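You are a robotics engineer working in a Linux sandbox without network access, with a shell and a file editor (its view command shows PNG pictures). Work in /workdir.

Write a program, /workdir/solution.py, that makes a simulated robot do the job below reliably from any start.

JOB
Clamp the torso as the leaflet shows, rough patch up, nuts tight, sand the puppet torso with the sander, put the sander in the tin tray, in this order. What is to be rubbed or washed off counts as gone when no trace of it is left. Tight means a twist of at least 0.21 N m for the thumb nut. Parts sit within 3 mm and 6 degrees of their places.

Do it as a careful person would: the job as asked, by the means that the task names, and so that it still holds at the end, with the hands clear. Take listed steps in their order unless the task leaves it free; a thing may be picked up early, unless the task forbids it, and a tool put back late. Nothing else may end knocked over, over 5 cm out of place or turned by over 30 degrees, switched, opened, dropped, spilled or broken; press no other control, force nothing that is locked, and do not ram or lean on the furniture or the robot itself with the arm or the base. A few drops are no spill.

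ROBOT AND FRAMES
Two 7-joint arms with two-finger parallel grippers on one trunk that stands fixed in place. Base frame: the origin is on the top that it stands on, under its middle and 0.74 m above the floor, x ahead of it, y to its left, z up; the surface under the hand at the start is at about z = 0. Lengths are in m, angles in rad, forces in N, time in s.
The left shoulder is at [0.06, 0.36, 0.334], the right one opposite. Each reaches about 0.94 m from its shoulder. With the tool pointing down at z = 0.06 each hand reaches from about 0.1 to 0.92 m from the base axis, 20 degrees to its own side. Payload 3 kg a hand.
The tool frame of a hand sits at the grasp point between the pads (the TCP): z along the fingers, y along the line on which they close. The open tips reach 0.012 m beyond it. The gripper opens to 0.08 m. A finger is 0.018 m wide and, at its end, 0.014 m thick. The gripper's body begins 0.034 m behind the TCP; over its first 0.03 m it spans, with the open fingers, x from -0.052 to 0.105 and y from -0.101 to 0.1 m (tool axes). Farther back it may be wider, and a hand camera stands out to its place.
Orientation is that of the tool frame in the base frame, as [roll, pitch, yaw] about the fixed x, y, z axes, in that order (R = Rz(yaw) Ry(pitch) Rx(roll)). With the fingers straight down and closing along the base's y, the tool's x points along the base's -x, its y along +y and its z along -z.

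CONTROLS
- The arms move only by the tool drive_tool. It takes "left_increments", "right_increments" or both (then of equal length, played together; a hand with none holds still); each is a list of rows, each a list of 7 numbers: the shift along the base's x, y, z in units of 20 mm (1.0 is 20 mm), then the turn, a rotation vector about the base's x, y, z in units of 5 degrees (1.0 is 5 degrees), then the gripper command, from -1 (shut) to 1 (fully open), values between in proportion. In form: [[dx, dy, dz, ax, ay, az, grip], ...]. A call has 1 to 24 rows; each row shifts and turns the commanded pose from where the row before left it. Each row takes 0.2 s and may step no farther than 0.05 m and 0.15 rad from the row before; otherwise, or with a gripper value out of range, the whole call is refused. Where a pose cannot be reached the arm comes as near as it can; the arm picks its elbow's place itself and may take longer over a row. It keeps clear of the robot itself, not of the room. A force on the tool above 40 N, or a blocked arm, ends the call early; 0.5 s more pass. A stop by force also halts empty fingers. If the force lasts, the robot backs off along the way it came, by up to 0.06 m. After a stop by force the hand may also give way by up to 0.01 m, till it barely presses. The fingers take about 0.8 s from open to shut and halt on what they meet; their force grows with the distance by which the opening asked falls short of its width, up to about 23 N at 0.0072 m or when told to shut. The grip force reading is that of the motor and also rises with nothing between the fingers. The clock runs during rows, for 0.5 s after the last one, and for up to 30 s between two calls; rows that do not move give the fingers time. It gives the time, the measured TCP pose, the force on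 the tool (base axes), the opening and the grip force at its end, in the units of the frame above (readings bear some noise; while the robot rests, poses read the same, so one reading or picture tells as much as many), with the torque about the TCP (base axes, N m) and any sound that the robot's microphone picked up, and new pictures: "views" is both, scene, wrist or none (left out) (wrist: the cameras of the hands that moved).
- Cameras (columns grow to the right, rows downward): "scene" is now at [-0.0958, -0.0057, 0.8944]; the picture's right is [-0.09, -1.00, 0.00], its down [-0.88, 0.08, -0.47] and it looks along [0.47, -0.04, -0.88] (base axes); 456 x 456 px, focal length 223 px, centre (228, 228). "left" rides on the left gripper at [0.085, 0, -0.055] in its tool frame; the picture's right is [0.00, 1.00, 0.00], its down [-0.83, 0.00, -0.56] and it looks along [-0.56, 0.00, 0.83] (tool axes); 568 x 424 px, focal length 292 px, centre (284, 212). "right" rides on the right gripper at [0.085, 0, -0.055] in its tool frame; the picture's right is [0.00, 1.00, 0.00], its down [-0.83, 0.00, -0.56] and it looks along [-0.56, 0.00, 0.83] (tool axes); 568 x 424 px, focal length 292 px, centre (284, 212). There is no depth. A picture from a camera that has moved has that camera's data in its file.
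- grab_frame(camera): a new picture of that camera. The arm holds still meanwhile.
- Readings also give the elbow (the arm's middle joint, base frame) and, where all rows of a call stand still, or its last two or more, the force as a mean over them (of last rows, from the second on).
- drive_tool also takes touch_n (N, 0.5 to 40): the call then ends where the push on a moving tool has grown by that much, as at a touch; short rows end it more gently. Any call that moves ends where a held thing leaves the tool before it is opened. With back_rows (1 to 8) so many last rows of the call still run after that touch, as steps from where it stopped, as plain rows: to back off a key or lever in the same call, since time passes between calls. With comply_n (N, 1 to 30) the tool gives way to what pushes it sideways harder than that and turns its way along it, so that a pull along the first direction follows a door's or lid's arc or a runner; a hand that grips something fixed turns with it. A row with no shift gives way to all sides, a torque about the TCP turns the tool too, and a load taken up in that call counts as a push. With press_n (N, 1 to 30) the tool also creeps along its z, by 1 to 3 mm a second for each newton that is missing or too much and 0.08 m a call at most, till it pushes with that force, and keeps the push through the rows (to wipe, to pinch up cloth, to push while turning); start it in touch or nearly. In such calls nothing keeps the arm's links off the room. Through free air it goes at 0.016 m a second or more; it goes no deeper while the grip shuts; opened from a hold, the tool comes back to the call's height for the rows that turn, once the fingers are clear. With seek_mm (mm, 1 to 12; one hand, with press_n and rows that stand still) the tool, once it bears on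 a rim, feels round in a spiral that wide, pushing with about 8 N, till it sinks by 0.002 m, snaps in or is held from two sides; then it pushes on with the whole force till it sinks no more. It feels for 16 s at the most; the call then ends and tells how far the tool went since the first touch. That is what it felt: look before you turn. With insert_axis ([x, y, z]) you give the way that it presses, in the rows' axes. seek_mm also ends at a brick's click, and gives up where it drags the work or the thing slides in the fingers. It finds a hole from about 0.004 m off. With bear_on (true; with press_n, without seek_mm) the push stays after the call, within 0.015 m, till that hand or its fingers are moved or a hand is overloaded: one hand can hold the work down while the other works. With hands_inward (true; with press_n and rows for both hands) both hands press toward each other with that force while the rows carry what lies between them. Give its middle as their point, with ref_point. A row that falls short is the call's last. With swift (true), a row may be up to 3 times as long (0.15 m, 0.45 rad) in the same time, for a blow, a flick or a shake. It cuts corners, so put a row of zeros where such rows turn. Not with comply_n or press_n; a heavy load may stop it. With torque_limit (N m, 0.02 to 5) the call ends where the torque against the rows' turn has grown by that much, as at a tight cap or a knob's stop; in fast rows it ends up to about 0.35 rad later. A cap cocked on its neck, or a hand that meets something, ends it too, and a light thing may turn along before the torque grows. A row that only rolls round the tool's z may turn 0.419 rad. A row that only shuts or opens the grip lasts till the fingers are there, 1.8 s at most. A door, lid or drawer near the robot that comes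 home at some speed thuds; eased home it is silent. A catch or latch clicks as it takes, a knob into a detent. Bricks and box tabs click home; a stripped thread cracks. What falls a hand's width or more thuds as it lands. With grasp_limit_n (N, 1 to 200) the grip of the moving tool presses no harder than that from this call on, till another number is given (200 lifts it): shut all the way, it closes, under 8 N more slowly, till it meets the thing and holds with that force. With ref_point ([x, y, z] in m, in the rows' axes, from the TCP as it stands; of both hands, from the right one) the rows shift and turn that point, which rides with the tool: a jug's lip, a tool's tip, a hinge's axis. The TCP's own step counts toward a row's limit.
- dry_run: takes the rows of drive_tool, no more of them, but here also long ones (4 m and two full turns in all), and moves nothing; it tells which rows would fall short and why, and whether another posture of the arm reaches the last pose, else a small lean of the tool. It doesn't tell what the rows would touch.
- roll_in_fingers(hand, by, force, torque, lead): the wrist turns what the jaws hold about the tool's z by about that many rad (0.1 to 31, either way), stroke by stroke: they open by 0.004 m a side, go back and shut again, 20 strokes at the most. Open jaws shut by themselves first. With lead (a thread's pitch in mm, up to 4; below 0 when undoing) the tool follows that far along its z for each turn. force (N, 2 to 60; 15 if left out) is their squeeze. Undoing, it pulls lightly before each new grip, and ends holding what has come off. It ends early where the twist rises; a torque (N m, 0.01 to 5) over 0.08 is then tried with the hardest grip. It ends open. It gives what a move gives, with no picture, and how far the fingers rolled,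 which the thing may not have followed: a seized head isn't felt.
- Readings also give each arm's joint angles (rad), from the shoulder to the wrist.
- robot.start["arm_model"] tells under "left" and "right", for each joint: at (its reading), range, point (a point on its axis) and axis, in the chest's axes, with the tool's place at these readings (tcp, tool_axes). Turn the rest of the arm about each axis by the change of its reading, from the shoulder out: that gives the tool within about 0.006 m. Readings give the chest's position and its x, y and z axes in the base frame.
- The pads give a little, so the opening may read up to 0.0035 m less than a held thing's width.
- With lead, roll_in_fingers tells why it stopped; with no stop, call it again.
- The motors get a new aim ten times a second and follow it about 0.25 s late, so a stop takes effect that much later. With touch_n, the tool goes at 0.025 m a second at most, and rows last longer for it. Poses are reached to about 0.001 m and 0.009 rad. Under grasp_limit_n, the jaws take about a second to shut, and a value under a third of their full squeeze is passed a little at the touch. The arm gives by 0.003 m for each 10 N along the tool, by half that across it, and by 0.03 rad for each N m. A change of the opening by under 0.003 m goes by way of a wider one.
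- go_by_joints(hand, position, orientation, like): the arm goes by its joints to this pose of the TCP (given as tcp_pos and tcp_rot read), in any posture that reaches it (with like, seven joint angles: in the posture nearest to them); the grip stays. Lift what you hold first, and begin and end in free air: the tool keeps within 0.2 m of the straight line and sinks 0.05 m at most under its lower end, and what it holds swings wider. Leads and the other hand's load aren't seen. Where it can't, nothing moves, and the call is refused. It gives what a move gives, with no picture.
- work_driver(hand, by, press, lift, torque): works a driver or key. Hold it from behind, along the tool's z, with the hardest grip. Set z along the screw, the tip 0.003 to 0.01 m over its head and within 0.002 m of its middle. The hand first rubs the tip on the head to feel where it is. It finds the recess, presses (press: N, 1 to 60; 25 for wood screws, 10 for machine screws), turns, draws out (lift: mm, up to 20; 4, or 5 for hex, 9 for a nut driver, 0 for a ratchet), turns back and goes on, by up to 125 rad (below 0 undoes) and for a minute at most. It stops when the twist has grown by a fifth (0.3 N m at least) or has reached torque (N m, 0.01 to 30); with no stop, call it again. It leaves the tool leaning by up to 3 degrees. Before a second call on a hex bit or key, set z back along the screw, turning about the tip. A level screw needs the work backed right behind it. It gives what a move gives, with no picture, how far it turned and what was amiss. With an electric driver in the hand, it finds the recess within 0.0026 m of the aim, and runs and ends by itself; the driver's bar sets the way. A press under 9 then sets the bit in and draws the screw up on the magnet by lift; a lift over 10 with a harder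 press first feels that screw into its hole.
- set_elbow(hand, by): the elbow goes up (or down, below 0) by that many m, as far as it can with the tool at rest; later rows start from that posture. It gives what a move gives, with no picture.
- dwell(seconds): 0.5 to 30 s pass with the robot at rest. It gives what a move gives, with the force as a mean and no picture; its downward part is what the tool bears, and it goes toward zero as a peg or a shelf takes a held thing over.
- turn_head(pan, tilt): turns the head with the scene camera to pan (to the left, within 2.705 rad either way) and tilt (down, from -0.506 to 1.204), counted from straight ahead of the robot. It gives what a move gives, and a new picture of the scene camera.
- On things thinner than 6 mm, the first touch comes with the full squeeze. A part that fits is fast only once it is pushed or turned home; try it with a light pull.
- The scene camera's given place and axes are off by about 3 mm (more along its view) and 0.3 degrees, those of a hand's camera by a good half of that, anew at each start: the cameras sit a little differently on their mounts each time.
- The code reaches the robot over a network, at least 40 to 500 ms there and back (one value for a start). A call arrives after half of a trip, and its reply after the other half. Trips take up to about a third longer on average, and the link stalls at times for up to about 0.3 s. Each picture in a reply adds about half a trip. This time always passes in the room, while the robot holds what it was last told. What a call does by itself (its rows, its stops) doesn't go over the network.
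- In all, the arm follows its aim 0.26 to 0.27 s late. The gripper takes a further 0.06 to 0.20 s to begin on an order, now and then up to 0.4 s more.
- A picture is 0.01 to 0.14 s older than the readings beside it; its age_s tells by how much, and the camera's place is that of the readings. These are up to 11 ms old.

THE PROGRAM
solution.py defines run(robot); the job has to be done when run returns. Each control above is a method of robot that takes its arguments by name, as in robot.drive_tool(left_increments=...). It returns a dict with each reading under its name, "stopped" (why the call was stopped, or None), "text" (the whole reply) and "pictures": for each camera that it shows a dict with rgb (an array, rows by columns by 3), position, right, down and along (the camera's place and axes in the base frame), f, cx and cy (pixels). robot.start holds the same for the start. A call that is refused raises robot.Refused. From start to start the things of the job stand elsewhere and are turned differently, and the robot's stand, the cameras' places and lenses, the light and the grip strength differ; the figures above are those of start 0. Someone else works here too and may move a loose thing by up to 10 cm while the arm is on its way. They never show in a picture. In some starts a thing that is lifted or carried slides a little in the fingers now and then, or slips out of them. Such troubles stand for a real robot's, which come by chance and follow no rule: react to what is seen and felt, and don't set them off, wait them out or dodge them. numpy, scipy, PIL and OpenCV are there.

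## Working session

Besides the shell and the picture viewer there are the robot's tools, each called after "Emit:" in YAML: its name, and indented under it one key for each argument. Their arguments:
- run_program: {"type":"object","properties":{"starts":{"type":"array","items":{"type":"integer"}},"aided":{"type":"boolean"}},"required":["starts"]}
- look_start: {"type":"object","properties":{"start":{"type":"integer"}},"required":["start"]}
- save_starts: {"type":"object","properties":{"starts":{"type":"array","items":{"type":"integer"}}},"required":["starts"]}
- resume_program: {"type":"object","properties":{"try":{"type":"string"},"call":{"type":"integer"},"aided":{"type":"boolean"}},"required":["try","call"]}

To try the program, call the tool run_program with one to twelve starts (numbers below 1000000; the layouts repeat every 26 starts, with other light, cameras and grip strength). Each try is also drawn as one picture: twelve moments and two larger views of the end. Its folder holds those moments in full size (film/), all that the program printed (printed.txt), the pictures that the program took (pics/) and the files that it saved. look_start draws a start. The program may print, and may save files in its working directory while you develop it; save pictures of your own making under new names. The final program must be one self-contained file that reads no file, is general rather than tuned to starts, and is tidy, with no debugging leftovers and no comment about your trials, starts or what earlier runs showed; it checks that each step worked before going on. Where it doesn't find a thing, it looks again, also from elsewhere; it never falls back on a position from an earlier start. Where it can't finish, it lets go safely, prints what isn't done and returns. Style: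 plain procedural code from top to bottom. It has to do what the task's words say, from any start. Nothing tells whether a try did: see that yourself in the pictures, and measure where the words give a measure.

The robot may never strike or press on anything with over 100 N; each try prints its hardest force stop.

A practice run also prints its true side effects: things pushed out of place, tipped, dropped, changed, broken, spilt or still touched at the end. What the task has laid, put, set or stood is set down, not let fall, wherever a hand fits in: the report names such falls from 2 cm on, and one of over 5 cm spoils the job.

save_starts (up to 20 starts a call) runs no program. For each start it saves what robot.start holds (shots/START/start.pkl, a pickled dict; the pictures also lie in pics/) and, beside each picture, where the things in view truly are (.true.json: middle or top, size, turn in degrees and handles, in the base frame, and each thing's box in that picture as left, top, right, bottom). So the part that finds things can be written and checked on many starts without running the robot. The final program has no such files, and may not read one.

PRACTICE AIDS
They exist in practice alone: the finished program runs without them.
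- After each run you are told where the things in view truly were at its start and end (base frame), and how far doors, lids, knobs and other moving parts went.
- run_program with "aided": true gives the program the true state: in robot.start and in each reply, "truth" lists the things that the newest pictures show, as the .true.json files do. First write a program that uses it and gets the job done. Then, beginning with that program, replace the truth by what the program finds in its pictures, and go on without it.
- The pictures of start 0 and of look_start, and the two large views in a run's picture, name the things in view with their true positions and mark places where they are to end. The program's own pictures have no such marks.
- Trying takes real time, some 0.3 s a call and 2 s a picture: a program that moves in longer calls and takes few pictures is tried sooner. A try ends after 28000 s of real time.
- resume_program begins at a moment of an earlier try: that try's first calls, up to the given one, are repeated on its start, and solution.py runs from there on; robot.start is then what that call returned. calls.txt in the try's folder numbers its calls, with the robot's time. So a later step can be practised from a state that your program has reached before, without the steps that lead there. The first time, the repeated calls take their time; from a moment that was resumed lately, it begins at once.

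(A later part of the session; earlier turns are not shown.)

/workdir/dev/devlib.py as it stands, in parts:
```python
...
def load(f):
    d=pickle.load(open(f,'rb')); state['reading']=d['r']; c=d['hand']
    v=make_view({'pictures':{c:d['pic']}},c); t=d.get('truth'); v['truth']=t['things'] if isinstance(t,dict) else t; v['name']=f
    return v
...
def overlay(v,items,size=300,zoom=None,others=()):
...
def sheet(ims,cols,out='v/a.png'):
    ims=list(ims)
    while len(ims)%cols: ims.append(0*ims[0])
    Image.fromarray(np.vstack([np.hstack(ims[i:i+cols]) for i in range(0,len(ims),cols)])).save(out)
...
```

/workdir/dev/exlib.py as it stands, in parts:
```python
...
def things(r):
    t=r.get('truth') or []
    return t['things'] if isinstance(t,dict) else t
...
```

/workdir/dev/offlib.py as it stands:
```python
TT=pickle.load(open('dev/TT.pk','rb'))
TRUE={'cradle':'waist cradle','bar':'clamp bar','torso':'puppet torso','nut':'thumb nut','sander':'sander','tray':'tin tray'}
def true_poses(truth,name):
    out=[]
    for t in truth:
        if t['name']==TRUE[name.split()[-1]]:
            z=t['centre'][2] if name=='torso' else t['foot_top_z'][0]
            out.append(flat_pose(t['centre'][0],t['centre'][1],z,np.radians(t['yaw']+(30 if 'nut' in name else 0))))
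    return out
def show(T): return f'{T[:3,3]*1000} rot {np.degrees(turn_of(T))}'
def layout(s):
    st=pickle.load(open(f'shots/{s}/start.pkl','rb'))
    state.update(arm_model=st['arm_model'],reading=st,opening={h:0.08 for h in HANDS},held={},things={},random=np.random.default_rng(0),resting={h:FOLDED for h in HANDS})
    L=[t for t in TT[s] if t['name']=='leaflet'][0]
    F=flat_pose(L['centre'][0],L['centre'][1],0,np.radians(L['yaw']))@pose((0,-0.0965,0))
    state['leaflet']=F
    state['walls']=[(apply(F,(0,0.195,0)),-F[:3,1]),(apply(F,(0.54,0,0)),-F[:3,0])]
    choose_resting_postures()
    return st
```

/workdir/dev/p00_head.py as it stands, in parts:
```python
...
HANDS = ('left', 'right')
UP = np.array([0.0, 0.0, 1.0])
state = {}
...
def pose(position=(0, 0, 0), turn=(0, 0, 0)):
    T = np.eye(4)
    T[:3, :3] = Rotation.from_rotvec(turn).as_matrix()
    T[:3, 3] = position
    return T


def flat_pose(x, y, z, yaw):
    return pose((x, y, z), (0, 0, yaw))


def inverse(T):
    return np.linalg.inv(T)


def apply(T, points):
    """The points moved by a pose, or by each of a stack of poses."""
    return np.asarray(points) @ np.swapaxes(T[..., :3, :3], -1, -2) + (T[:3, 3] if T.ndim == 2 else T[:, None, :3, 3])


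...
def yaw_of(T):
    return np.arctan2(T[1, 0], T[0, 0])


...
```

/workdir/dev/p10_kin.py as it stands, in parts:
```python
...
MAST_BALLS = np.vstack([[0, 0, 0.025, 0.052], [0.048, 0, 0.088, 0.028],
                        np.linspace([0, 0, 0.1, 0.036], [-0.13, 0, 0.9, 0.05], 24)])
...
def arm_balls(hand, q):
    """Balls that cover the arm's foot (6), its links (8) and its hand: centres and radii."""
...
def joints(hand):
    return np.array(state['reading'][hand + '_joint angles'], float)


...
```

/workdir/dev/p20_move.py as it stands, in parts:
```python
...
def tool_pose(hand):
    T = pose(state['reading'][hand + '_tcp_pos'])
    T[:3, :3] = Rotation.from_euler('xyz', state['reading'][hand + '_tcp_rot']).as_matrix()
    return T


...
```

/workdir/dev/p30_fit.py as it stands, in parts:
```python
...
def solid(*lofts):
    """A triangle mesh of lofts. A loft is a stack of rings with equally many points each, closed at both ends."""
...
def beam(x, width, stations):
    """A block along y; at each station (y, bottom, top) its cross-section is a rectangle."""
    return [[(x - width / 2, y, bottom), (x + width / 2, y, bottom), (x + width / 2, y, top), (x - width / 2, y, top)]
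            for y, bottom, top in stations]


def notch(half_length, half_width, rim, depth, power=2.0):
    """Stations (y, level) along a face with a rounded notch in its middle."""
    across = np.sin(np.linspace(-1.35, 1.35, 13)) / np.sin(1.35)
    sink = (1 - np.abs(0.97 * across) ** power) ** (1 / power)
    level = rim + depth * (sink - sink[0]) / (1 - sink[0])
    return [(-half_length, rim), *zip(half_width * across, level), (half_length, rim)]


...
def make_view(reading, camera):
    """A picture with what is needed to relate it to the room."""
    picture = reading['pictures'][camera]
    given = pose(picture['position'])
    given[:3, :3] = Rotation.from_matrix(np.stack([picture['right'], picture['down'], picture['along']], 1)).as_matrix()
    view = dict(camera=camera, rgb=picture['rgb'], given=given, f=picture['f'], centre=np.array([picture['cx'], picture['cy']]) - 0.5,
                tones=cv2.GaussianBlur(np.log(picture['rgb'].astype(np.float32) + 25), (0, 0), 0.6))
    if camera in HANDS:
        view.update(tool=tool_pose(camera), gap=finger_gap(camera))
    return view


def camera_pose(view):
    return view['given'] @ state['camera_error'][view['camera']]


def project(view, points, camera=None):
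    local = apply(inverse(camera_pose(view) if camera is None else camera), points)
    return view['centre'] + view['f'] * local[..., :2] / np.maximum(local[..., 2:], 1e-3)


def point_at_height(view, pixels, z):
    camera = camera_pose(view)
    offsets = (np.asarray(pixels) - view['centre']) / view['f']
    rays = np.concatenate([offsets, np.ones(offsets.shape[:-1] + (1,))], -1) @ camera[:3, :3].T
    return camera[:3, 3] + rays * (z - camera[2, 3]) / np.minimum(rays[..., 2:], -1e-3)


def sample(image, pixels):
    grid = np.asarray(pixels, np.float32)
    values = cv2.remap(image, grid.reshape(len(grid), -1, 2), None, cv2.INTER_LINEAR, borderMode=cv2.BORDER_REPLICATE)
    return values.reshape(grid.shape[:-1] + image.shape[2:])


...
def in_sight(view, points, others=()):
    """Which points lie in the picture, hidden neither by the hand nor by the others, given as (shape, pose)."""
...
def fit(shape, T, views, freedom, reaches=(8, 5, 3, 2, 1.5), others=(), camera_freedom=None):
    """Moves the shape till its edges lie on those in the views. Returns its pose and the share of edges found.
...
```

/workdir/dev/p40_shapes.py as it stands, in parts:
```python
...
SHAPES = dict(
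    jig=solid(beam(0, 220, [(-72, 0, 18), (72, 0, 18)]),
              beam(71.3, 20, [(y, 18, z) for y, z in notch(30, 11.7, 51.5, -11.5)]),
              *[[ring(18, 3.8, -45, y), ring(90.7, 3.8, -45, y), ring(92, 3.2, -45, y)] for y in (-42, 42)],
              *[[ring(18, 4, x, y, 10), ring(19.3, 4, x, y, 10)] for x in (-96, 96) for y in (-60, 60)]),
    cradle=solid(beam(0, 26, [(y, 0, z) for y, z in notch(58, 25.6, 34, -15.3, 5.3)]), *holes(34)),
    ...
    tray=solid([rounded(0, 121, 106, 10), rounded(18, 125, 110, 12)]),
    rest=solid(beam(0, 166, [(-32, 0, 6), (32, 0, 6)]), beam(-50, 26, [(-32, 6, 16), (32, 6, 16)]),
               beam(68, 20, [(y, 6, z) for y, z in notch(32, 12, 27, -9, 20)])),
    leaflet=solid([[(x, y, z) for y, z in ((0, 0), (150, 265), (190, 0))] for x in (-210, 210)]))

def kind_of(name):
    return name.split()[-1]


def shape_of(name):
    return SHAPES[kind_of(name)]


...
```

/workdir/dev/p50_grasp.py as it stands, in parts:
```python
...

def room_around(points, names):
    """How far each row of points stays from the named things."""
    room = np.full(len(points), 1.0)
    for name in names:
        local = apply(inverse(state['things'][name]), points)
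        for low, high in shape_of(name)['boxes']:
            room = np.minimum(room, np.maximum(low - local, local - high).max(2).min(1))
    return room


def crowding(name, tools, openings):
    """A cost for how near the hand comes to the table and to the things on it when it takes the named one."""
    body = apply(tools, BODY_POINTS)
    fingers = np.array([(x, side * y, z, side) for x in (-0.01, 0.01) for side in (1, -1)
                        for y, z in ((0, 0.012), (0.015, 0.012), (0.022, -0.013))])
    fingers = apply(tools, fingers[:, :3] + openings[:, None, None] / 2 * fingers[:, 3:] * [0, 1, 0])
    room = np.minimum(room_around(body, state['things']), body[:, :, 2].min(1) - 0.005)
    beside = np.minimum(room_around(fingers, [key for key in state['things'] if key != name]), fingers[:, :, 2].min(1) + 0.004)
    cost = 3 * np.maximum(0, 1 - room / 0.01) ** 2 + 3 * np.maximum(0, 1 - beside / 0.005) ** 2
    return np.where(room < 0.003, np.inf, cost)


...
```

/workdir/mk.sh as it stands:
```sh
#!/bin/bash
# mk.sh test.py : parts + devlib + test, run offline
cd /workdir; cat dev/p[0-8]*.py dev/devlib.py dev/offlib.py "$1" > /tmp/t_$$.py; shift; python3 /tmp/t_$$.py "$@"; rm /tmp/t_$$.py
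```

```bash
cd /workdir && python3 - <<'EOF'
s=open('dev/p40_shapes.py').read()
a=s.index("    rest=solid("); b=s.index("    leaflet=solid(")
s=s[:a]+"""    rest=solid(beam(0, 166, [(-32, 0, 7), (32, 0, 7)]), beam(-49, 23.5, [(-32, 7, 14.5), (32, 7, 14.5)]),
               beam(67, 15.7, [(y, 7, z) for y, z in notch(30, 12, 27, -9, 20)])),
"""+s[b:]
open('dev/p40_shapes.py','w').write(s)
s=open('dev/p30_fit.py').read()
s=s.replace("""                tones=cv2.GaussianBlur(np.log(picture['rgb'].astype(np.float32) + 25), (0, 0), 0.6))
""","""                tones=cv2.GaussianBlur(np.log(picture['rgb'].astype(np.float32) + 25), (0, 0), 0.6),
                postures={hand: joints(hand) for hand in HANDS})
""")
open('dev/p30_fit.py','w').write(s)
EOF
cat > dev/p45_see.py <<'EOF'


# ---------------------------------------------------------------- finding things in pictures

# Colours against that of the bench, as logarithms of red over green and of green over blue, and their spreads.
TINTS = dict(bench=(0, 0, 0.07, 0.1), jig=(0.06, -0.1, 0.05, 0.06), cradle=(0.18, 0.12, 0.065, 0.11), sander=(0.115, 0.135, 0.06, 0.08),
             bar=(-0.65, -0.02, 0.33, 0.3), nut=(-0.14, -0.27, 0.13, 0.15), tray=(-0.14, -0.26, 0.1, 0.12),
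             torso=(-0.025, 0.015, 0.06, 0.07), rest=(-0.025, 0.015, 0.06, 0.07))
FLAT = (0.01, 0.01, 0, 0, 0, 0.1)
TILTED = (0.01, 0.01, 0.006, 0.1, 0.1, 0.1)


def likeness(view, kind):
    """For each pixel, from 0 to 1, how much it has the colour of that kind of thing."""
    def nearness(tint, red, green, red_spread, green_spread):
        return np.exp(-(((tint - [red, green]) / [red_spread, green_spread]) ** 2).sum(-1) ** 2).astype(np.float32)

    logs = np.log(cv2.GaussianBlur(view['rgb'].astype(np.float32), (0, 0), 0.7) + 4)
    tint, bench = -np.diff(logs), np.array([0.19, 0.34])
    for _ in range(3):
        bench = np.average(tint[::4, ::4], (0, 1), np.dstack([nearness(tint[::4, ::4], *bench, 0.08, 0.1) + 1e-9] * 2))
    like = nearness(tint - bench, *TINTS[kind])
    if kind in ('nut', 'torso', 'rest'):
        wood = nearness(tint - bench, *TINTS['bench']) + 1e-3
        span = int(0.25 * view['f'] / camera_pose(view)[2, 3]) | 1
        brighter = logs[..., 1] - cv2.blur(wood * logs[..., 1], (span, span)) / cv2.blur(wood, (span, span))
        like *= np.clip(0.8 - 4 * brighter if kind == 'nut' else 0.1 + 3.5 * brighter, 0, 1)
    return like


def top_view(view, image, frame, xs, ys):
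    """The image laid out on the bench, on a grid in the frame's axes: rows along x, columns along y."""
    grid = np.stack([*np.meshgrid(xs, ys, indexing='ij'), np.zeros((len(xs), len(ys)))], -1)
    return cv2.remap(image, project(view, apply(frame, grid)).astype(np.float32), None, cv2.INTER_LINEAR)


def find_bench(view):
    """The bench's edges as (point, inward normal): the far one, then the right, the near and the left one."""
    grid = np.arange(-1.3, 1.3, 0.005)
    wood = ndimage.binary_opening(top_view(view, likeness(view, 'bench'), np.eye(4), grid, grid) > 0.3, iterations=2)
    labels = ndimage.label(wood)[0]
    points = grid[np.argwhere(labels == np.bincount(labels[wood], minlength=2).argmax())]
    if len(points) < 8000:
        return None
    angle = (np.radians(cv2.minAreaRect(points.astype(np.float32))[2]) + 0.5) % (np.pi / 2) - 0.5
    normals = [-np.array([np.cos(a), np.sin(a), 0]) for a in angle - np.arange(4) * np.pi / 2]
    return [(normal * (points @ normal[:2]).min(), normal) for normal in normals]


def find_leaflet(view):
    """The leaflet stands against the far wall; its pose is that of the middle of its lower edge."""
    point, normal = state['edges'][0]
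    frame = flat_pose(*point, np.arctan2(normal[0], -normal[1]))
    xs, ys = np.arange(-1, 1, 0.005), np.arange(-0.35, 0, 0.005)
    wood = top_view(view, likeness(view, 'bench'), frame, xs, ys)
    along = ndimage.uniform_filter1d(wood, 84, 0)
    score = np.roll(along, 3, 1) - np.roll(along, -3, 1) + np.roll(np.roll(wood, 47, 0) + np.roll(wood, -47, 0), -3, 1) / 4
    i, j = np.unravel_index(score[:, 3:-3].argmax(), score[:, 3:-3].shape)
    T, share = fit(SHAPES['leaflet'], frame @ pose((xs[i], ys[j + 3], 0)), [view], (0.03, 0.03, 0, 0, 0, 0.1))
    return T if share > 0.35 else None


def others_than(name):
    """Shapes and poses of all the other known things."""
    poses = {**state['things'], **{key: tool_pose(hand) @ in_hand for hand, (key, in_hand) in state['held'].items()}}
    return [(shape_of(key), T) for key, T in poses.items() if key != name]


def room_around(points, names):
    """How far each row of points stays from the named things."""
    room = np.full(len(points), 1.0)
    for name in names:
        local = apply(inverse(state['things'][name]), points)
        for low, high in shape_of(name)['boxes']:
            room = np.minimum(room, np.maximum(low - local, local - high).max(2).min(1))
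    return room


def on_open_bench(view, points):
    """Which points lie over the bench, hidden neither by the leaflet nor by the robot."""
    eye = camera_pose(view)[:3, 3]
    good = in_sight(view, points, [(SHAPES['leaflet'], state['leaflet'])])
    for point, normal in state['edges']:
        good &= (points - point) @ normal > 0.01
    balls = [MAST_BALLS]
    for hand in HANDS:
        centres, radii = arm_balls(hand, view['postures'][hand])
        balls.append(np.c_[centres[0], 0.8 * radii][:6 if hand == view['camera'] else None])
    balls = np.vstack(balls)
    balls = balls[np.linalg.norm(balls[:, :3] - eye, axis=1) > 0.15]
    rays = (points - eye)[:, None]
    nearest = np.clip((rays * (balls[:, :3] - eye)).sum(2) / (rays ** 2).sum(2), 0, 1)
    return good & (np.linalg.norm(eye + nearest[..., None] * rays - balls[:, :3], axis=2) > balls[:, 3]).all(1)


def surface_points(shape, count=120):
    """Points just within the shape's surface, and points on a level ring round it."""
    random = state['random']
    corners = shape['vertices'][shape['faces']]
    areas = np.linalg.norm(np.cross(corners[:, 1] - corners[:, 0], corners[:, 2] - corners[:, 0]), axis=1)
    faces = random.choice(len(areas), count, p=areas / areas.sum())
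    inside = (corners[faces] * random.dirichlet(np.ones(3), count)[..., None]).sum(1) - 0.001 * shape['normals'][faces]
    angle = np.linspace(0, 2 * np.pi, 400, endpoint=False)
    ways = np.stack([np.cos(angle), np.sin(angle), 0 * angle], 1)
    rim = shape['vertices'][(ways @ shape['vertices'].T).argmax(1)] * [1, 1, 0] + 0.008 * ways + inside.mean(0) * UP
    run = np.r_[0, np.cumsum(np.linalg.norm(np.diff(rim, axis=0), axis=1))]
    return inside, np.stack([np.interp(np.linspace(0, run[-1], count // 2), run, values) for values in rim.T], 1)


def colour_score(view, like, points, poses):
    """How fully the colour fills the thing at each pose, less how much it reaches beyond it."""
    inside, around = (sample(like, project(view, apply(poses, group))).mean(1) for group in points)
    return inside - around


def likely_poses(name, view, like, points):
    """A few distinct poses, lying on the bench, that suit the colours in the view."""
    random = state['random']
    height = 0.028 if name == 'torso' else 0.0
    pixels = np.argwhere(ndimage.grey_erosion(like, 3) > 0.35)[:, ::-1]
    if not len(pixels):
        return []
    spots = point_at_height(view, random.choice(pixels, 6000), height + points[0][:, 2].mean())
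    solid_things = [key for key in state['things'] if key != name and {key, name} != {'torso', 'rest'}]
    spots = spots[on_open_bench(view, spots) & (room_around(spots[:, None] * [1, 1, 0] + 0.004 * UP, solid_things) > 0.002)]
    places = np.c_[spots[:, :2], random.uniform(-np.pi, np.pi, len(spots))]
    size = np.linalg.norm(points[1], axis=1).max()
    for spread, kept in ((0.008, 24), (0.005, 12), (0.003, 8), (0.0015, 6), (0, 5)):
        if not len(places):
            return []
        poses = np.tile(pose((0, 0, height)), (len(places), 1, 1))
        poses[:, :2, 3], poses[:, :3, :3] = places[:, :2], Rotation.from_rotvec(places[:, 2:] * UP).as_matrix()
        score, best = colour_score(view, like, points, poses), []
        while len(best) < kept and score.max() > 0.1:
            best.append(score.argmax())
            score[np.linalg.norm(poses[:, :2, [0, 3]] - poses[best[-1], :2][:, [0, 3]], axis=1) @ [size, 1] < 0.4 * size] = 0
        places = (places[best] + random.normal(0, 1, (80, len(best), 3)) * [spread, spread, spread / size]).reshape(-1, 3)
    return poses[best]


def search(name, views):
    """Looks for the thing anywhere in the last view and fits it to all. Returns its pose, or None."""
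    view, shape = views[-1], shape_of(name)
    like, points = likeness(view, kind_of(name)), surface_points(shape)
    others = [(SHAPES['torso'], state['things']['torso'])] if name == 'rest' and 'torso' in state['things'] else []
    best, found = 0.0, None
    for T in likely_poses(name, view, like, points):
        reach = max(3, 0.007 * view['f'] / np.linalg.norm(camera_pose(view)[:3, 3] - T[:3, 3]))
        freedom = TILTED if name == 'torso' and view['camera'] != 'scene' else FLAT
        T, share = fit(shape, T, views, freedom, np.geomspace(reach, 1.5, 6), others)
        colour = colour_score(view, like, points, T[None])[0]
        state.setdefault('log', []).append((T, share, colour))
        if share > 0.45 and colour > 0.25 and share + colour > best:
            best, found = share + colour, T
    return found
EOF
python3 - <<'EOF'
s=open('/workdir/dev/p50_grasp.py').read()
a=s.index("def room_around"); b=s.index("def crowding")
open('/workdir/dev/p50_grasp.py','w').write(s[:a]+s[b:])
EOF
cat > dev/t25.py <<'EOF'
import sys
for s in range(26):
    st=layout(s); F=state['leaflet']; state['camera_error']={c:np.eye(4) for c in ('left','right','scene')}
    v=make_view(st,'scene'); t=time.time()
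    E=state['edges']=find_bench(v); L=find_leaflet(v)
    d=glob.glob(f'runs/00[789]_start{s}')[-1] if s not in (1,3) else f'runs/007_start{s}'
    L2=find_leaflet(load(d+'/scene.pkl'))
    err=lambda L: None if L is None else (np.round((inverse(F)@L)[:2,3]*1000),round(np.degrees(yaw_of(inverse(F)@L)),1))
    print(s,'edges',[round(float((F[:3,3]-p)@n),3) for p,n in E],'ang',round(np.degrees(np.arctan2(*(inverse(F)[:3,:3]@E[0][1])[:2]*[1,-1])),1),err(L),err(L2),round(time.time()-t,2))
EOF
./mk.sh dev/t25.py
```

```text
0 edges [0.208, 0.577, 0.63, 0.63] ang -1.5 (array([9., 6.]), np.float64(0.2)) (array([7., 6.]), np.float64(0.2)) 0.33
1 edges [0.207, 0.57, 0.628, 0.641] ang -0.3 (array([-3.,  8.]), np.float64(-0.4)) (array([-2.,  8.]), np.float64(-0.2)) 0.15
2 edges [0.198, 0.56, 0.629, 0.64] ang -0.2 (array([-4., -1.]), np.float64(-0.5)) (array([-4., -1.]), np.float64(-0.4)) 0.12
3 edges [0.198, 0.57, 0.637, 0.635] ang -0.2 (array([4., 1.]), np.float64(-0.1)) (array([3., 1.]), np.float64(-0.3)) 0.13
4 edges [0.201, 0.562, 0.624, 0.636] ang 0.0 (array([-2.,  3.]), np.float64(-0.2)) (array([-2.,  3.]), np.float64(-0.2)) 0.14
5 edges [0.198, 0.563, 0.63, 0.64] ang -0.5 (array([-4.,  0.]), np.float64(-0.5)) (array([-4.,  0.]), np.float64(-0.5)) 0.13
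6 edges [0.205, 0.575, 0.637, 0.636] ang -0.5 (array([2., 5.]), np.float64(-0.4)) (array([5., 4.]), np.float64(-0.3)) 0.18
7 edges [0.206, 0.574, 0.629, 0.638] ang -1.0 (array([9., 5.]), np.float64(0.8)) (array([9., 5.]), np.float64(0.8)) 0.13
8 edges [0.205, 0.571, 0.632, 0.634] ang -0.4 (array([4., 8.]), np.float64(-0.5)) (array([4., 8.]), np.float64(-0.6)) 0.15
9 edges [0.212, 0.572, 0.634, 0.652] ang -0.1 (array([-3.,  8.]), np.float64(1.3)) (array([ 3., 12.]), np.float64(0.1)) 0.16
10 edges [0.194, 0.558, 0.63, 0.64] ang -0.3 (array([-6.,  0.]), np.float64(0.2)) (array([-7., -1.]), np.float64(-0.2)) 0.13
11 edges [0.204, 0.569, 0.635, 0.652] ang -0.1 (array([2., 3.]), np.float64(1.7)) (array([2., 1.]), np.float64(1.7)) 0.16
12 edges [0.204, 0.567, 0.625, 0.634] ang -0.5 (array([1., 6.]), np.float64(-0.5)) (array([1., 6.]), np.float64(-0.5)) 0.13
13 edges [0.197, 0.564, 0.636, 0.652] ang -0.3 (array([-5.,  3.]), np.float64(-0.3)) (array([-5.,  3.]), np.float64(-0.4)) 0.12
14 edges [0.21, 0.564, 0.627, 0.644] ang -0.5 (array([-0.,  0.]), np.float64(1.0)) (array([2., 4.]), np.float64(1.8)) 0.12
15 edges [0.185, 0.525, 0.653, 0.688] ang 0.8 (array([-44., -13.]), np.float64(0.8)) (array([-44., -13.]), np.float64(0.8)) 0.14
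16 edges [0.204, 0.564, 0.632, 0.644] ang -0.4 (array([-4.,  6.]), np.float64(-0.5)) (array([-4.,  6.]), np.float64(-0.6)) 0.13
17 edges [0.202, 0.569, 0.63, 0.639] ang -2.6 (array([2., 1.]), np.float64(-0.2)) (array([2., 1.]), np.float64(-0.2)) 0.16
18 edges [0.208, 0.569, 0.631, 0.645] ang -0.6 (array([-3., 10.]), np.float64(-0.8)) (array([ 4., 10.]), np.float64(-0.6)) 0.14
19 edges [0.208, 0.568, 0.628, 0.643] ang -0.4 (array([4., 4.]), np.float64(1.8)) (array([ 1., 11.]), np.float64(-0.3)) 0.14
20 edges [0.205, 0.567, 0.627, 0.638] ang -0.3 (array([-2.,  6.]), np.float64(-0.3)) (array([-2.,  6.]), np.float64(-0.2)) 0.12
21 edges [0.21, 0.584, 0.635, 0.627] ang -2.2 (array([4., 3.]), np.float64(0.7)) (array([5., 3.]), np.float64(0.7)) 0.14
22 edges [0.206, 0.563, 0.634, 0.646] ang -2.3 (array([3., 6.]), np.float64(-0.3)) (array([3., 5.]), np.float64(-0.4)) 0.13
23 edges [0.205, 0.536, 0.625, 0.669] ang 1.0 (array([-7.,  8.]), np.float64(-0.3)) (array([-7.,  8.]), np.float64(-0.3)) 0.13
24 edges [0.207, 0.575, 0.627, 0.635] ang -0.1 (array([2., 7.]), np.float64(-0.2)) (array([2., 9.]), np.float64(0.0)) 0.15
25 edges [0.196, 0.562, 0.63, 0.634] ang -0.7 (array([-0., -1.]), np.float64(-0.7)) (array([-0., -1.]), np.float64(-0.8)) 0.13
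```

```bash
cd /workdir && python3 - <<'EOF'
s=open('dev/p45_see.py').read()
a=s.index("    angle = (np.radians(cv2.minAreaRect"); b=s.index("def find_leaflet")
s=s[:a]+"""    angles = np.arange(-0.5, np.pi / 2 - 0.5, 0.004)[:, None] - np.arange(4) * np.pi / 2
    normals = -np.stack([np.cos(angles), np.sin(angles), 0 * angles], -1)
    limits = np.percentile(normals[..., :2] @ points[::3].T, 0.7, axis=2)
    tightest = limits.sum(1).argmax()
    return [(limit * normal, normal) for limit, normal in zip(limits[tightest], normals[tightest])]


"""+s[b:]
open('dev/p45_see.py','w').write(s)
EOF
./mk.sh dev/t25.py | cut -c1-48 | paste - - 
cat > dev/t26.py <<'EOF'
import sys
pat=sys.argv[1]; ims=[]
NAMES=['jig','cradle','bar','sander','tray','torso','rest','first nut','second nut']
TRUE['rest']='torso rest'
JJ={}
for s in range(26):
    st=layout(s); state['camera_error']={c:np.eye(4) for c in ('left','right','scene')}
    v=make_view(st,'scene'); state['edges']=find_bench(v); state['leaflet']=find_leaflet(v)
    d=glob.glob(f'runs/00[789]_start{s}')[-1] if s not in (1,3) else f'runs/007_start{s}'
    v=load(d+'/scene.pkl'); out=[]; t=time.time()
    for n in NAMES:
        state['log']=[]
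        T=search(n,[v]); tr=true_poses(TT[s],n) if n!='jig' else []
        lg=max(state['log'],key=lambda l:l[1]+l[2]) if state['log'] else (0,0,0)
        if T is not None: state['things'][n]=T
        if n=='jig': out.append(f'jig {lg[1]:.2f}/{lg[2]:.2f} {None if T is None else round(np.degrees(yaw_of(inverse(state["leaflet"])@T)))}'); continue
        if T is None:
            vis=[bool(on_open_bench(v,P[None,:3,3]+0.01*UP)[0]) for P in tr]; out.append(f'{n[:3]} MISS{vis} {lg[1]:.2f}/{lg[2]:.2f}'); continue
        P=min(tr,key=lambda P:np.linalg.norm(P[:2,3]-T[:2,3])); sym=360 if n in('torso','rest') else 60 if 'nut' in n else 180
        e=np.linalg.norm(P[:2,3]-T[:2,3])*1000; a=(np.degrees(yaw_of(inverse(P)@T))+sym/2)%sym-sym/2
        if e>9 or (abs(a)>8 and 'nut' not in n): out.append(f'{n[:3]} BAD {e:.0f} {a:.0f} {lg[1]:.2f}/{lg[2]:.2f}')
        elif lg[1]<0.6 or lg[2]<0.4: out.append(f'{n[:3]} {lg[1]:.2f}/{lg[2]:.2f}')
    print(s,round(time.time()-t,1),' | '.join(out))
EOF
./mk.sh dev/t26.py scene
```

```text
0 edges [0.198, 0.565, 0.617, 0.619] ang -1.6 (a	1 edges [0.198, 0.562, 0.615, 0.622] ang -0.2 (a
2 edges [0.178, 0.56, 0.622, 0.609] ang -2.3 (ar	3 edges [0.188, 0.564, 0.621, 0.622] ang -0.9 (a
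4 edges [0.19, 0.558, 0.613, 0.613] ang -0.9 (ar	5 edges [0.188, 0.558, 0.619, 0.612] ang -1.4 (a
6 edges [0.195, 0.568, 0.62, 0.622] ang -1.3 (ar	7 edges [0.194, 0.569, 0.616, 0.616] ang -1.9 (a
8 edges [0.196, 0.561, 0.618, 0.621] ang -1.3 (a	9 edges [0.202, 0.562, 0.618, 0.632] ang -0.6 (a
10 edges [0.186, 0.549, 0.617, 0.626] ang -1.1 (	11 edges [0.194, 0.557, 0.618, 0.63] ang -0.6 (a
12 edges [0.187, 0.567, 0.617, 0.605] ang -2.3 (	13 edges [0.186, 0.548, 0.623, 0.634] ang -0.2 (
14 edges [0.198, 0.557, 0.61, 0.629] ang -0.9 (a	15 edges [0.175, 0.517, 0.638, 0.674] ang -0.1 (
16 edges [0.192, 0.555, 0.618, 0.629] ang -1.3 (	17 edges [0.193, 0.557, 0.612, 0.626] ang -2.0 (
18 edges [0.197, 0.561, 0.618, 0.629] ang -1.3 (	19 edges [0.199, 0.562, 0.611, 0.627] ang -1.5 (
20 edges [0.194, 0.562, 0.615, 0.61] ang -1.2 (a	21 edges [0.197, 0.574, 0.618, 0.613] ang -2.6 (
22 edges [0.197, 0.552, 0.613, 0.634] ang -3.3 (	23 edges [0.194, 0.53, 0.613, 0.649] ang 0.3 (ar
24 edges [0.198, 0.57, 0.614, 0.613] ang -0.9 (a	25 edges [0.186, 0.558, 0.62, 0.609] ang -1.6 (a
0 2.3 jig 0.00/0.00 None | tor BAD 14 -1 0.62/0.63 | res BAD 22 178 0.75/0.45 | fir MISS[True, True] 0.00/0.51 | sec MISS[True, True] 0.00/0.44
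1 1.8 jig 0.60/0.19 None | san MISS[False] 0.00/0.00 | tor BAD 61 -46 0.48/0.42 | res BAD 306 23 0.58/0.27 | fir MISS[True, True] 0.00/0.00 | sec MISS[True, True] 0.00/0.00
2 2.3 jig 0.72/0.22 1 | fir MISS[True, True] 0.00/0.00 | sec MISS[True, True] 0.00/0.00
3 2.4 jig 0.53/0.16 None | cra BAD 11 0 0.83/0.51 | san MISS[True] 0.00/0.64 | tra BAD 5 -12 0.68/0.52 | fir MISS[True, True] 0.00/0.00 | sec MISS[True, True] 0.00/0.00
4 1.7 jig 0.00/0.00 None | san MISS[True] 0.00/0.64 | res BAD 2 -179 0.93/0.48 | fir MISS[True, False] 0.00/0.00 | sec MISS[True, False] 0.00/0.00
5 2.5 jig 0.72/0.23 None | res BAD 4 -178 0.85/0.53 | fir MISS[True, True] 0.00/0.00 | sec MISS[True, True] 0.00/0.00
6 2.3 jig 0.43/0.12 None | tra BAD 8 90 0.80/0.80 | res BAD 16 57 0.78/0.48 | fir MISS[True, True] 0.00/0.00 | sec MISS[True, True] 0.00/0.52
7 2.5 jig 0.50/0.21 None | cra BAD 10 0 0.92/0.49 | bar MISS[False] 0.00/0.00 | san BAD 13 10 0.85/0.49 | tra BAD 10 11 0.82/0.74 | fir MISS[True, True] 0.00/0.54 | sec MISS[True, True] 0.00/0.59
8 2.4 jig 0.00/0.00 None | bar BAD 55 6 0.63/0.35 | san BAD 5 9 1.00/0.68 | fir MISS[True, False] 0.00/0.00 | sec MISS[True, False] 0.00/0.55
9 2.8 jig 0.51/0.19 None | tra BAD 10 -90 0.86/0.77 | tor BAD 14 1 0.80/0.55 | res BAD 25 -1 0.79/0.54 | fir MISS[True, False] 0.00/0.62 | sec MISS[True, False] 0.00/0.62
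10 2.8 jig 0.71/0.17 None | tor BAD 11 1 0.74/0.61 | res BAD 22 175 0.73/0.54 | fir MISS[True, True] 0.00/0.00 | sec MISS[True, True] 0.00/0.56
11 2.3 jig 0.00/0.00 None | san MISS[True] 0.00/0.58 | tor BAD 59 108 0.75/0.49 | fir MISS[True, True] 0.00/0.00 | sec MISS[True, True] 0.00/0.00
12 1.9 jig 0.39/0.13 None | san MISS[True] 0.00/0.61 | tra BAD 8 -89 0.85/0.59 | fir MISS[True, True] 0.00/0.00 | sec MISS[True, True] 0.00/0.00
13 2.5 jig 0.71/0.20 None | san MISS[True] 0.00/0.63 | tra BAD 4 10 0.79/0.64 | res BAD 6 175 0.78/0.51 | fir MISS[True, True] 0.00/0.00 | sec MISS[True, True] 0.00/0.31
14 2.3 jig 0.76/0.17 None | san MISS[True] 0.00/0.67 | tra BAD 21 -90 0.76/0.50 | tor BAD 18 2 0.78/0.66 | res BAD 10 2 0.84/0.60 | fir MISS[False, True] 0.00/0.00 | sec MISS[False, True] 0.00/0.00
15 2.8 jig 0.96/0.19 None | tor BAD 12 5 0.85/0.60 | res BAD 10 1 0.90/0.55 | fir MISS[True, True] 0.00/0.58 | sec MISS[True, True] 0.00/0.59
16 2.6 jig 0.64/0.15 None | tra BAD 333 28 0.53/0.45 | res BAD 24 179 0.64/0.48 | fir MISS[True, True] 0.00/0.00 | sec MISS[True, True] 0.00/0.35
17 2.6 jig 0.95/0.20 None | cra MISS[False] 0.00/0.00 | san MISS[True] 0.00/0.55 | tra BAD 5 80 0.86/0.54 | fir MISS[True, True] 0.00/0.00 | sec MISS[True, True] 0.00/0.00
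18 2.2 jig 0.48/0.15 None | res BAD 10 0 0.92/0.70 | fir MISS[True, True] 0.00/0.00 | sec MISS[True, True] 0.00/0.00
19 3.1 jig 0.94/0.14 None | tra BAD 8 80 0.68/0.68 | tor BAD 14 1 0.85/0.70 | fir MISS[True, True] 0.00/0.48 | sec MISS[True, True] 0.00/0.52
20 3.0 jig 0.75/0.17 None | fir MISS[True, True] 0.00/0.00 | sec MISS[True, True] 0.00/0.00
21 2.2 jig 0.96/0.11 None | san MISS[True] 0.00/0.57 | fir MISS[True, True] 0.00/0.00 | sec MISS[True, True] 0.00/0.00
22 2.8 jig 0.73/0.18 None | san MISS[True] 0.00/0.53 | tra BAD 5 10 0.90/0.75 | fir MISS[True, True] 0.00/0.00 | sec MISS[True, True] 0.00/0.00
23 2.7 jig 0.96/0.19 None | tra BAD 10 -3 1.00/0.78 | tor BAD 9 2 0.80/0.48 | res BAD 9 1 0.89/0.59 | fir MISS[True, True] 0.00/0.00 | sec MISS[True, True] 0.00/0.00
24 2.2 jig 0.00/0.00 None | tra BAD 18 -1 0.80/0.80 | tor BAD 160 -51 0.62/0.58 | fir MISS[True, True] 0.00/0.00 | sec MISS[True, True] 0.00/0.00
25 2.6 jig 0.36/0.11 None | san MISS[True] 0.00/0.63 | tra BAD 5 -55 0.70/0.56 | tor BAD 143 13 0.68/0.66 | fir MISS[True, True] 0.00/0.00 | sec MISS[True, True] 0.00/0.00
```

```bash
cd /workdir && python3 - <<'EOF'
s=open('dev/p45_see.py').read()
a=s.index("    points = grid[np.argwhere(labels"); b=s.index("def find_leaflet")
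s=s[:a]+"""    bench = labels == np.bincount(labels[wood], minlength=2).argmax()
    if bench.sum() < 8000:
        return None
    rim = grid[np.argwhere(bench & ~ndimage.binary_erosion(bench))]
    best, edges = 0, None
    for angle in np.arange(-0.5, np.pi / 2 - 0.5, 0.004):
        normals = -np.array([(np.cos(a), np.sin(a), 0) for a in angle - np.arange(4) * np.pi / 2])
        depths = normals[:, :2] @ rim.T
        levels = depths.min(1, keepdims=True) + np.arange(0, 0.05, 0.002)
        votes = np.exp(-((depths[:, None] - levels[..., None]) / 0.005) ** 2).sum(2)
        if votes.max(1).sum() > best:
            best, edges = votes.max(1).sum(), list(zip(levels[range(4), votes.argmax(1), None] * normals, normals))
    return edges


"""+s[b:]
open('dev/p45_see.py','w').write(s)
EOF
./mk.sh dev/t25.py | sed 's/(arr.*) / /' | paste - - 
cat > dev/t27.py <<'EOF'
R={}
for s in range(26):
    st=layout(s); F=state['leaflet']
    for t in TT[s]: R.setdefault(t['name'],[]).append(apply(inverse(F),np.array(t['centre']))[:2])
    R.setdefault('robot',[]).append(inverse(F)[:2,3])
for k,v in R.items(): print(k,np.min(v,0),np.max(v,0))
X=[]
for s in range(2,26,2):
    d=glob.glob(f'runs/00[789]_start{s}')[-1]
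    st=layout(s); F=state['leaflet']
    for f in glob.glob(d+'/jig*.pkl')+[d+'/scene.pkl']:
        v=load(f); logs = np.log(cv2.GaussianBlur(v['rgb'].astype(np.float32), (0, 0), 0.7) + 4); tint=-np.diff(logs)
        b=likeness(v,'bench'); ref=np.average(tint,(0,1),np.dstack([b,b]))
        p=apply(F,[(x,y,0.018) for x in(-0.02,0,0.02) for y in (-0.16,-0.18,-0.2)])
        X.append(np.r_[np.median(sample(tint,project(v,p)[None])[0],0)-ref,v['camera']=='scene'])
X=np.array(X)
for k in (0,1): print(np.percentile(X[X[:,2]==k][:,:2],[5,25,50,75,95],axis=0).T)
EOF
./mk.sh dev/t27.py
```

```text
0 edges [0.204, 0.573, 0.621, 0.627] ang -1.4  1.17	1 edges [0.204, 0.565, 0.626, 0.637] ang -0.2  0.74
2 edges [0.194, 0.556, 0.627, 0.636] ang -0.2  0.7	3 edges [0.194, 0.566, 0.625, 0.631] ang -0.2  0.84
4 edges [0.197, 0.558, 0.622, 0.632] ang -0.0  0.72	5 edges [0.195, 0.557, 0.626, 0.637] ang -0.2  0.69
6 edges [0.199, 0.571, 0.626, 0.632] ang -0.6  1.01	7 edges [0.2, 0.57, 0.625, 0.634] ang -1.0  0.92
8 edges [0.201, 0.567, 0.622, 0.63] ang -0.4  0.73	9 edges [0.206, 0.568, 0.623, 0.64] ang -0.2  0.75
10 edges [0.191, 0.553, 0.625, 0.634] ang -0.2  0.79	11 edges [0.199, 0.563, 0.624, 0.637] ang -0.2  0.73
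12 edges [0.201, 0.563, 0.62, 0.633] ang -0.2  0.69	13 edges [0.192, 0.559, 0.627, 0.638] ang -0.2  0.75
14 edges [0.203, 0.561, 0.616, 0.636] ang -0.2  0.8	15 edges [0.181, 0.521, 0.645, 0.684] ang 0.8  0.69
16 edges [0.2, 0.56, 0.622, 0.638] ang -0.4  0.68	17 edges [0.199, 0.563, 0.627, 0.635] ang -2.5  0.65
18 edges [0.204, 0.565, 0.623, 0.636] ang -0.4  0.71	19 edges [0.204, 0.564, 0.62, 0.635] ang -0.4  0.67
20 edges [0.202, 0.563, 0.623, 0.636] ang -0.2  0.62	21 edges [0.201, 0.579, 0.624, 0.621] ang -1.9  0.74
22 edges [0.201, 0.556, 0.621, 0.64] ang -2.4  0.87	23 edges [0.201, 0.532, 0.623, 0.667] ang 1.0  0.73
24 edges [0.204, 0.57, 0.622, 0.634] ang -0.0  0.65	25 edges [0.192, 0.558, 0.626, 0.632] ang -0.7  0.64
waist cradle [-0.2525 -0.4013] [-0.0331 -0.1825]
puppet torso [-0.4652 -0.2445] [-0.2637  0.0194]
clamp bar [-0.0308 -0.4148] [ 0.3154 -0.1657]
thumb nut [-0.1243 -0.4259] [ 0.3122 -0.1145]
sander [-0.067  -0.4125] [ 0.226  -0.0632]
leaflet [-0.04    0.0813] [0.     0.0965]
tin tray [ 0.2483 -0.2144] [ 0.3648 -0.0077]
torso rest [-0.3784 -0.1869] [-0.2741 -0.0394]
robot [-0.3028 -0.5634] [ 0.0395 -0.3524]
[[ 0.0135  0.0184  0.0228  0.0301  0.0428]
 [-0.0688 -0.0558 -0.0487 -0.0348 -0.0185]]
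[[ 0.022   0.0234  0.0255  0.0273  0.0318]
 [-0.0603 -0.0519 -0.0458 -0.0411 -0.0387]]
```

```bash
cd /workdir && python3 - <<'EOF'
s=open('dev/p45_see.py').read()
s=s.replace("jig=(0.06, -0.1, 0.05, 0.06)","jig=(0.035, -0.06, 0.045, 0.05)")
s=s.replace('''Returns its pose, or None."""
    view, shape''','''Returns a score, 0 if it isn't there, and the pose."""
    view, shape''').replace("    return found\n","    return best, found\n")
open('dev/p45_see.py','w').write(s)
EOF
cat > dev/t26.py <<'EOF'
import sys
ims=[]; S={}
NAMES=['jig','cradle','bar','sander','tray','torso','rest','first nut','second nut']
TRUE['rest']='torso rest'
for s in eval(sys.argv[1]):
    st=layout(s); state['camera_error']={c:np.eye(4) for c in ('left','right','scene')}
    v=make_view(st,'scene'); state['edges']=find_bench(v); state['leaflet']=find_leaflet(v)
    d=glob.glob(f'runs/00[789]_start{s}')[-1] if s not in (1,3) else f'runs/007_start{s}'
    V=[load(f) for f in sorted(glob.glob(d+'/*.pkl')) if any(k in f for k in ('over','jigA_left','jigB_right','torso1a','torso0a','torso2a','tray','torso3a','torso4a','torso5a'))]; out=[]; t=time.time()
    for n in NAMES:
        best=(0,None)
        for v in V:
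            state['log']=[]
            sc,T=search(n,[v]); tr=true_poses(v['truth'],n) if n!='jig' else []
            if T is None: continue
            lg=[l for l in state['log'] if l[0] is T][0]
            if n=='jig': e=np.linalg.norm((inverse(state['leaflet'])@T)[:2,3]-[0,-0.18])*100; a=np.degrees(yaw_of(inverse(state['leaflet'])@T))/4
            elif not tr: e,a=999,0
            else:
                P=min(tr,key=lambda P:np.linalg.norm(P[:2,3]-T[:2,3])); sym=360 if n in('torso','rest') else 60 if 'nut' in n else 180
                e=np.linalg.norm(P[:2,3]-T[:2,3])*1000; a=(np.degrees(yaw_of(inverse(P)@T))+sym/2)%sym-sym/2
            ok=e<8 and (abs(a)<7 or 'nut' in n); S.setdefault((kind_of(n),ok),[]).append(lg[1:])
            if sc>best[0]: best=(sc,T,ok,e,a,lg,v)
        if best[1] is None: out.append(n[:3]+' MISS'); continue
        state['things'][n]=best[1]
        if not best[2]: out.append(f'{n[:3]} BAD {best[3]:.0f} {best[4]:.0f} {best[5][1]:.2f}/{best[5][2]:.2f}'); ims.append(overlay(best[6],[(shape_of(n),best[1])],size=240))
    print(s,len(V),round(time.time()-t),' | '.join(out))
for k in sorted(S): print(k,len(S[k]),np.percentile(S[k],[0,10,50,90,100],axis=0).T.round(2).tolist())
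if ims: sheet(ims[:24],6,f'v/a{sys.argv[2]}.png')
EOF
(./mk.sh dev/t26.py "range(0,26,2)" 0 > /tmp/o0 2>&1 &  ./mk.sh dev/t26.py "range(1,26,2)" 1 > /tmp/o1 2>&1; wait); cat /tmp/o0; grep -v "^(" /tmp/o1
```

```text
0 5 16 res BAD 1 -178 0.64/0.63
2 5 17 
4 5 17 tra BAD 999 0 0.86/0.83
6 5 13 tra BAD 999 0 0.86/0.91 | res BAD 27 -135 0.52/0.45
8 5 18 res BAD 999 0 0.77/0.67
10 5 20 res BAD 2 179 0.55/0.62
12 5 21 tra BAD 999 0 0.67/0.93
14 5 19 res BAD 999 0 0.65/0.64 | sec MISS
16 5 16 tra BAD 999 0 0.76/0.77 | res BAD 999 0 0.80/0.51
18 5 17 cra BAD 9 2 0.46/0.56 | tra BAD 999 0 0.82/0.81
20 5 15 res BAD 2 179 0.62/0.58
22 5 14 tra BAD 999 0 0.88/0.95 | res BAD 52 180 0.56/0.39
24 5 14 tra BAD 999 0 0.97/0.90
('bar', np.False_) 1 [[0.48, 0.48, 0.48, 0.48, 0.48], [0.46, 0.46, 0.46, 0.46, 0.46]]
('bar', np.True_) 25 [[0.54, 0.72, 0.9, 0.99, 1.0], [0.36, 0.44, 0.7, 0.86, 0.89]]
('cradle', np.False_) 4 [[0.46, 0.5, 0.61, 0.64, 0.65], [0.53, 0.54, 0.57, 0.6, 0.61]]
('cradle', np.True_) 18 [[0.49, 0.52, 0.93, 0.99, 1.0], [0.33, 0.43, 0.52, 0.69, 0.72]]
('jig', False) 9 [[0.45, 0.45, 0.47, 0.56, 0.59], [0.39, 0.51, 0.67, 0.7, 0.71]]
('jig', np.True_) 25 [[0.57, 0.68, 0.8, 0.9, 0.91], [0.42, 0.48, 0.54, 0.57, 0.6]]
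('nut', np.False_) 7 [[0.45, 0.46, 0.51, 0.61, 0.62], [0.28, 0.34, 0.41, 0.48, 0.5]]
('nut', np.True_) 63 [[0.57, 0.9, 1.0, 1.0, 1.0], [0.61, 0.72, 0.8, 0.87, 0.92]]
('rest', False) 18 [[0.45, 0.48, 0.56, 0.75, 0.8], [0.26, 0.37, 0.49, 0.63, 0.67]]
('rest', np.True_) 10 [[0.46, 0.49, 0.73, 0.85, 0.9], [0.38, 0.47, 0.51, 0.59, 0.6]]
('sander', np.False_) 7 [[0.53, 0.54, 0.66, 0.83, 0.83], [0.31, 0.32, 0.64, 0.69, 0.74]]
('sander', np.True_) 36 [[0.69, 0.82, 0.96, 1.0, 1.0], [0.49, 0.57, 0.68, 0.87, 0.93]]
('torso', np.False_) 16 [[0.45, 0.46, 0.52, 0.58, 0.69], [0.37, 0.39, 0.49, 0.55, 0.58]]
('torso', np.True_) 15 [[0.82, 0.88, 0.95, 0.98, 0.99], [0.47, 0.55, 0.72, 0.77, 0.82]]
('tray', False) 23 [[0.45, 0.47, 0.62, 0.86, 0.97], [0.28, 0.36, 0.77, 0.93, 0.95]]
('tray', np.True_) 21 [[0.5, 0.54, 0.69, 0.89, 0.98], [0.71, 0.81, 0.97, 0.99, 0.99]]
1 3 10 cra MISS | san MISS | tra BAD 9 -5 0.51/0.72 | res MISS
3 3 9 tra BAD 10 -0 0.73/0.60
5 5 16 tra BAD 999 0 0.92/0.83 | res BAD 0 179 0.58/0.55
7 5 16 
9 5 15 cra BAD 13 0 0.51/0.44 | tra BAD 999 0 0.87/0.89
11 4 14 cra BAD 10 0 0.58/0.70 | tra BAD 999 0 0.84/0.93
13 4 17 tra BAD 999 0 0.88/0.69
15 5 22 res BAD 6 180 0.63/0.60
17 5 19 res BAD 0 180 0.49/0.50
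19 5 16 cra BAD 8 7 0.47/0.49 | tra BAD 999 0 0.79/0.93 | res BAD 999 0 0.47/0.68
21 5 16 tra BAD 999 0 0.80/0.84
23 5 17 res MISS
25 5 13 tra BAD 999 0 0.67/0.89
```

```bash
cd /workdir && sed -i 's/elif not tr: e,a=999,0/elif not (tr:=tr or true_poses(TT[s],n)): e,a=999,0/; s/            if sc>best\[0\]/            if not ok and n!="rest" and lg[1]>0.53: ims.append(cv2.putText(overlay(v,[(shape_of(n),T)],size=240),f"{s} {n} {e:.0f} {lg[1]:.2f} {lg[2]:.2f}",(2,14),0,0.45,(255,0,0),1))\n&/; s/; ims.append(overlay(best\[6\].*$//' dev/t26.py && (./mk.sh dev/t26.py "range(0,26,2)" 0 > /tmp/o0 2>&1 &  ./mk.sh dev/t26.py "range(1,26,2)" 1 > /tmp/o1 2>&1; wait); grep -c . /tmp/o0
```

```text
29
```

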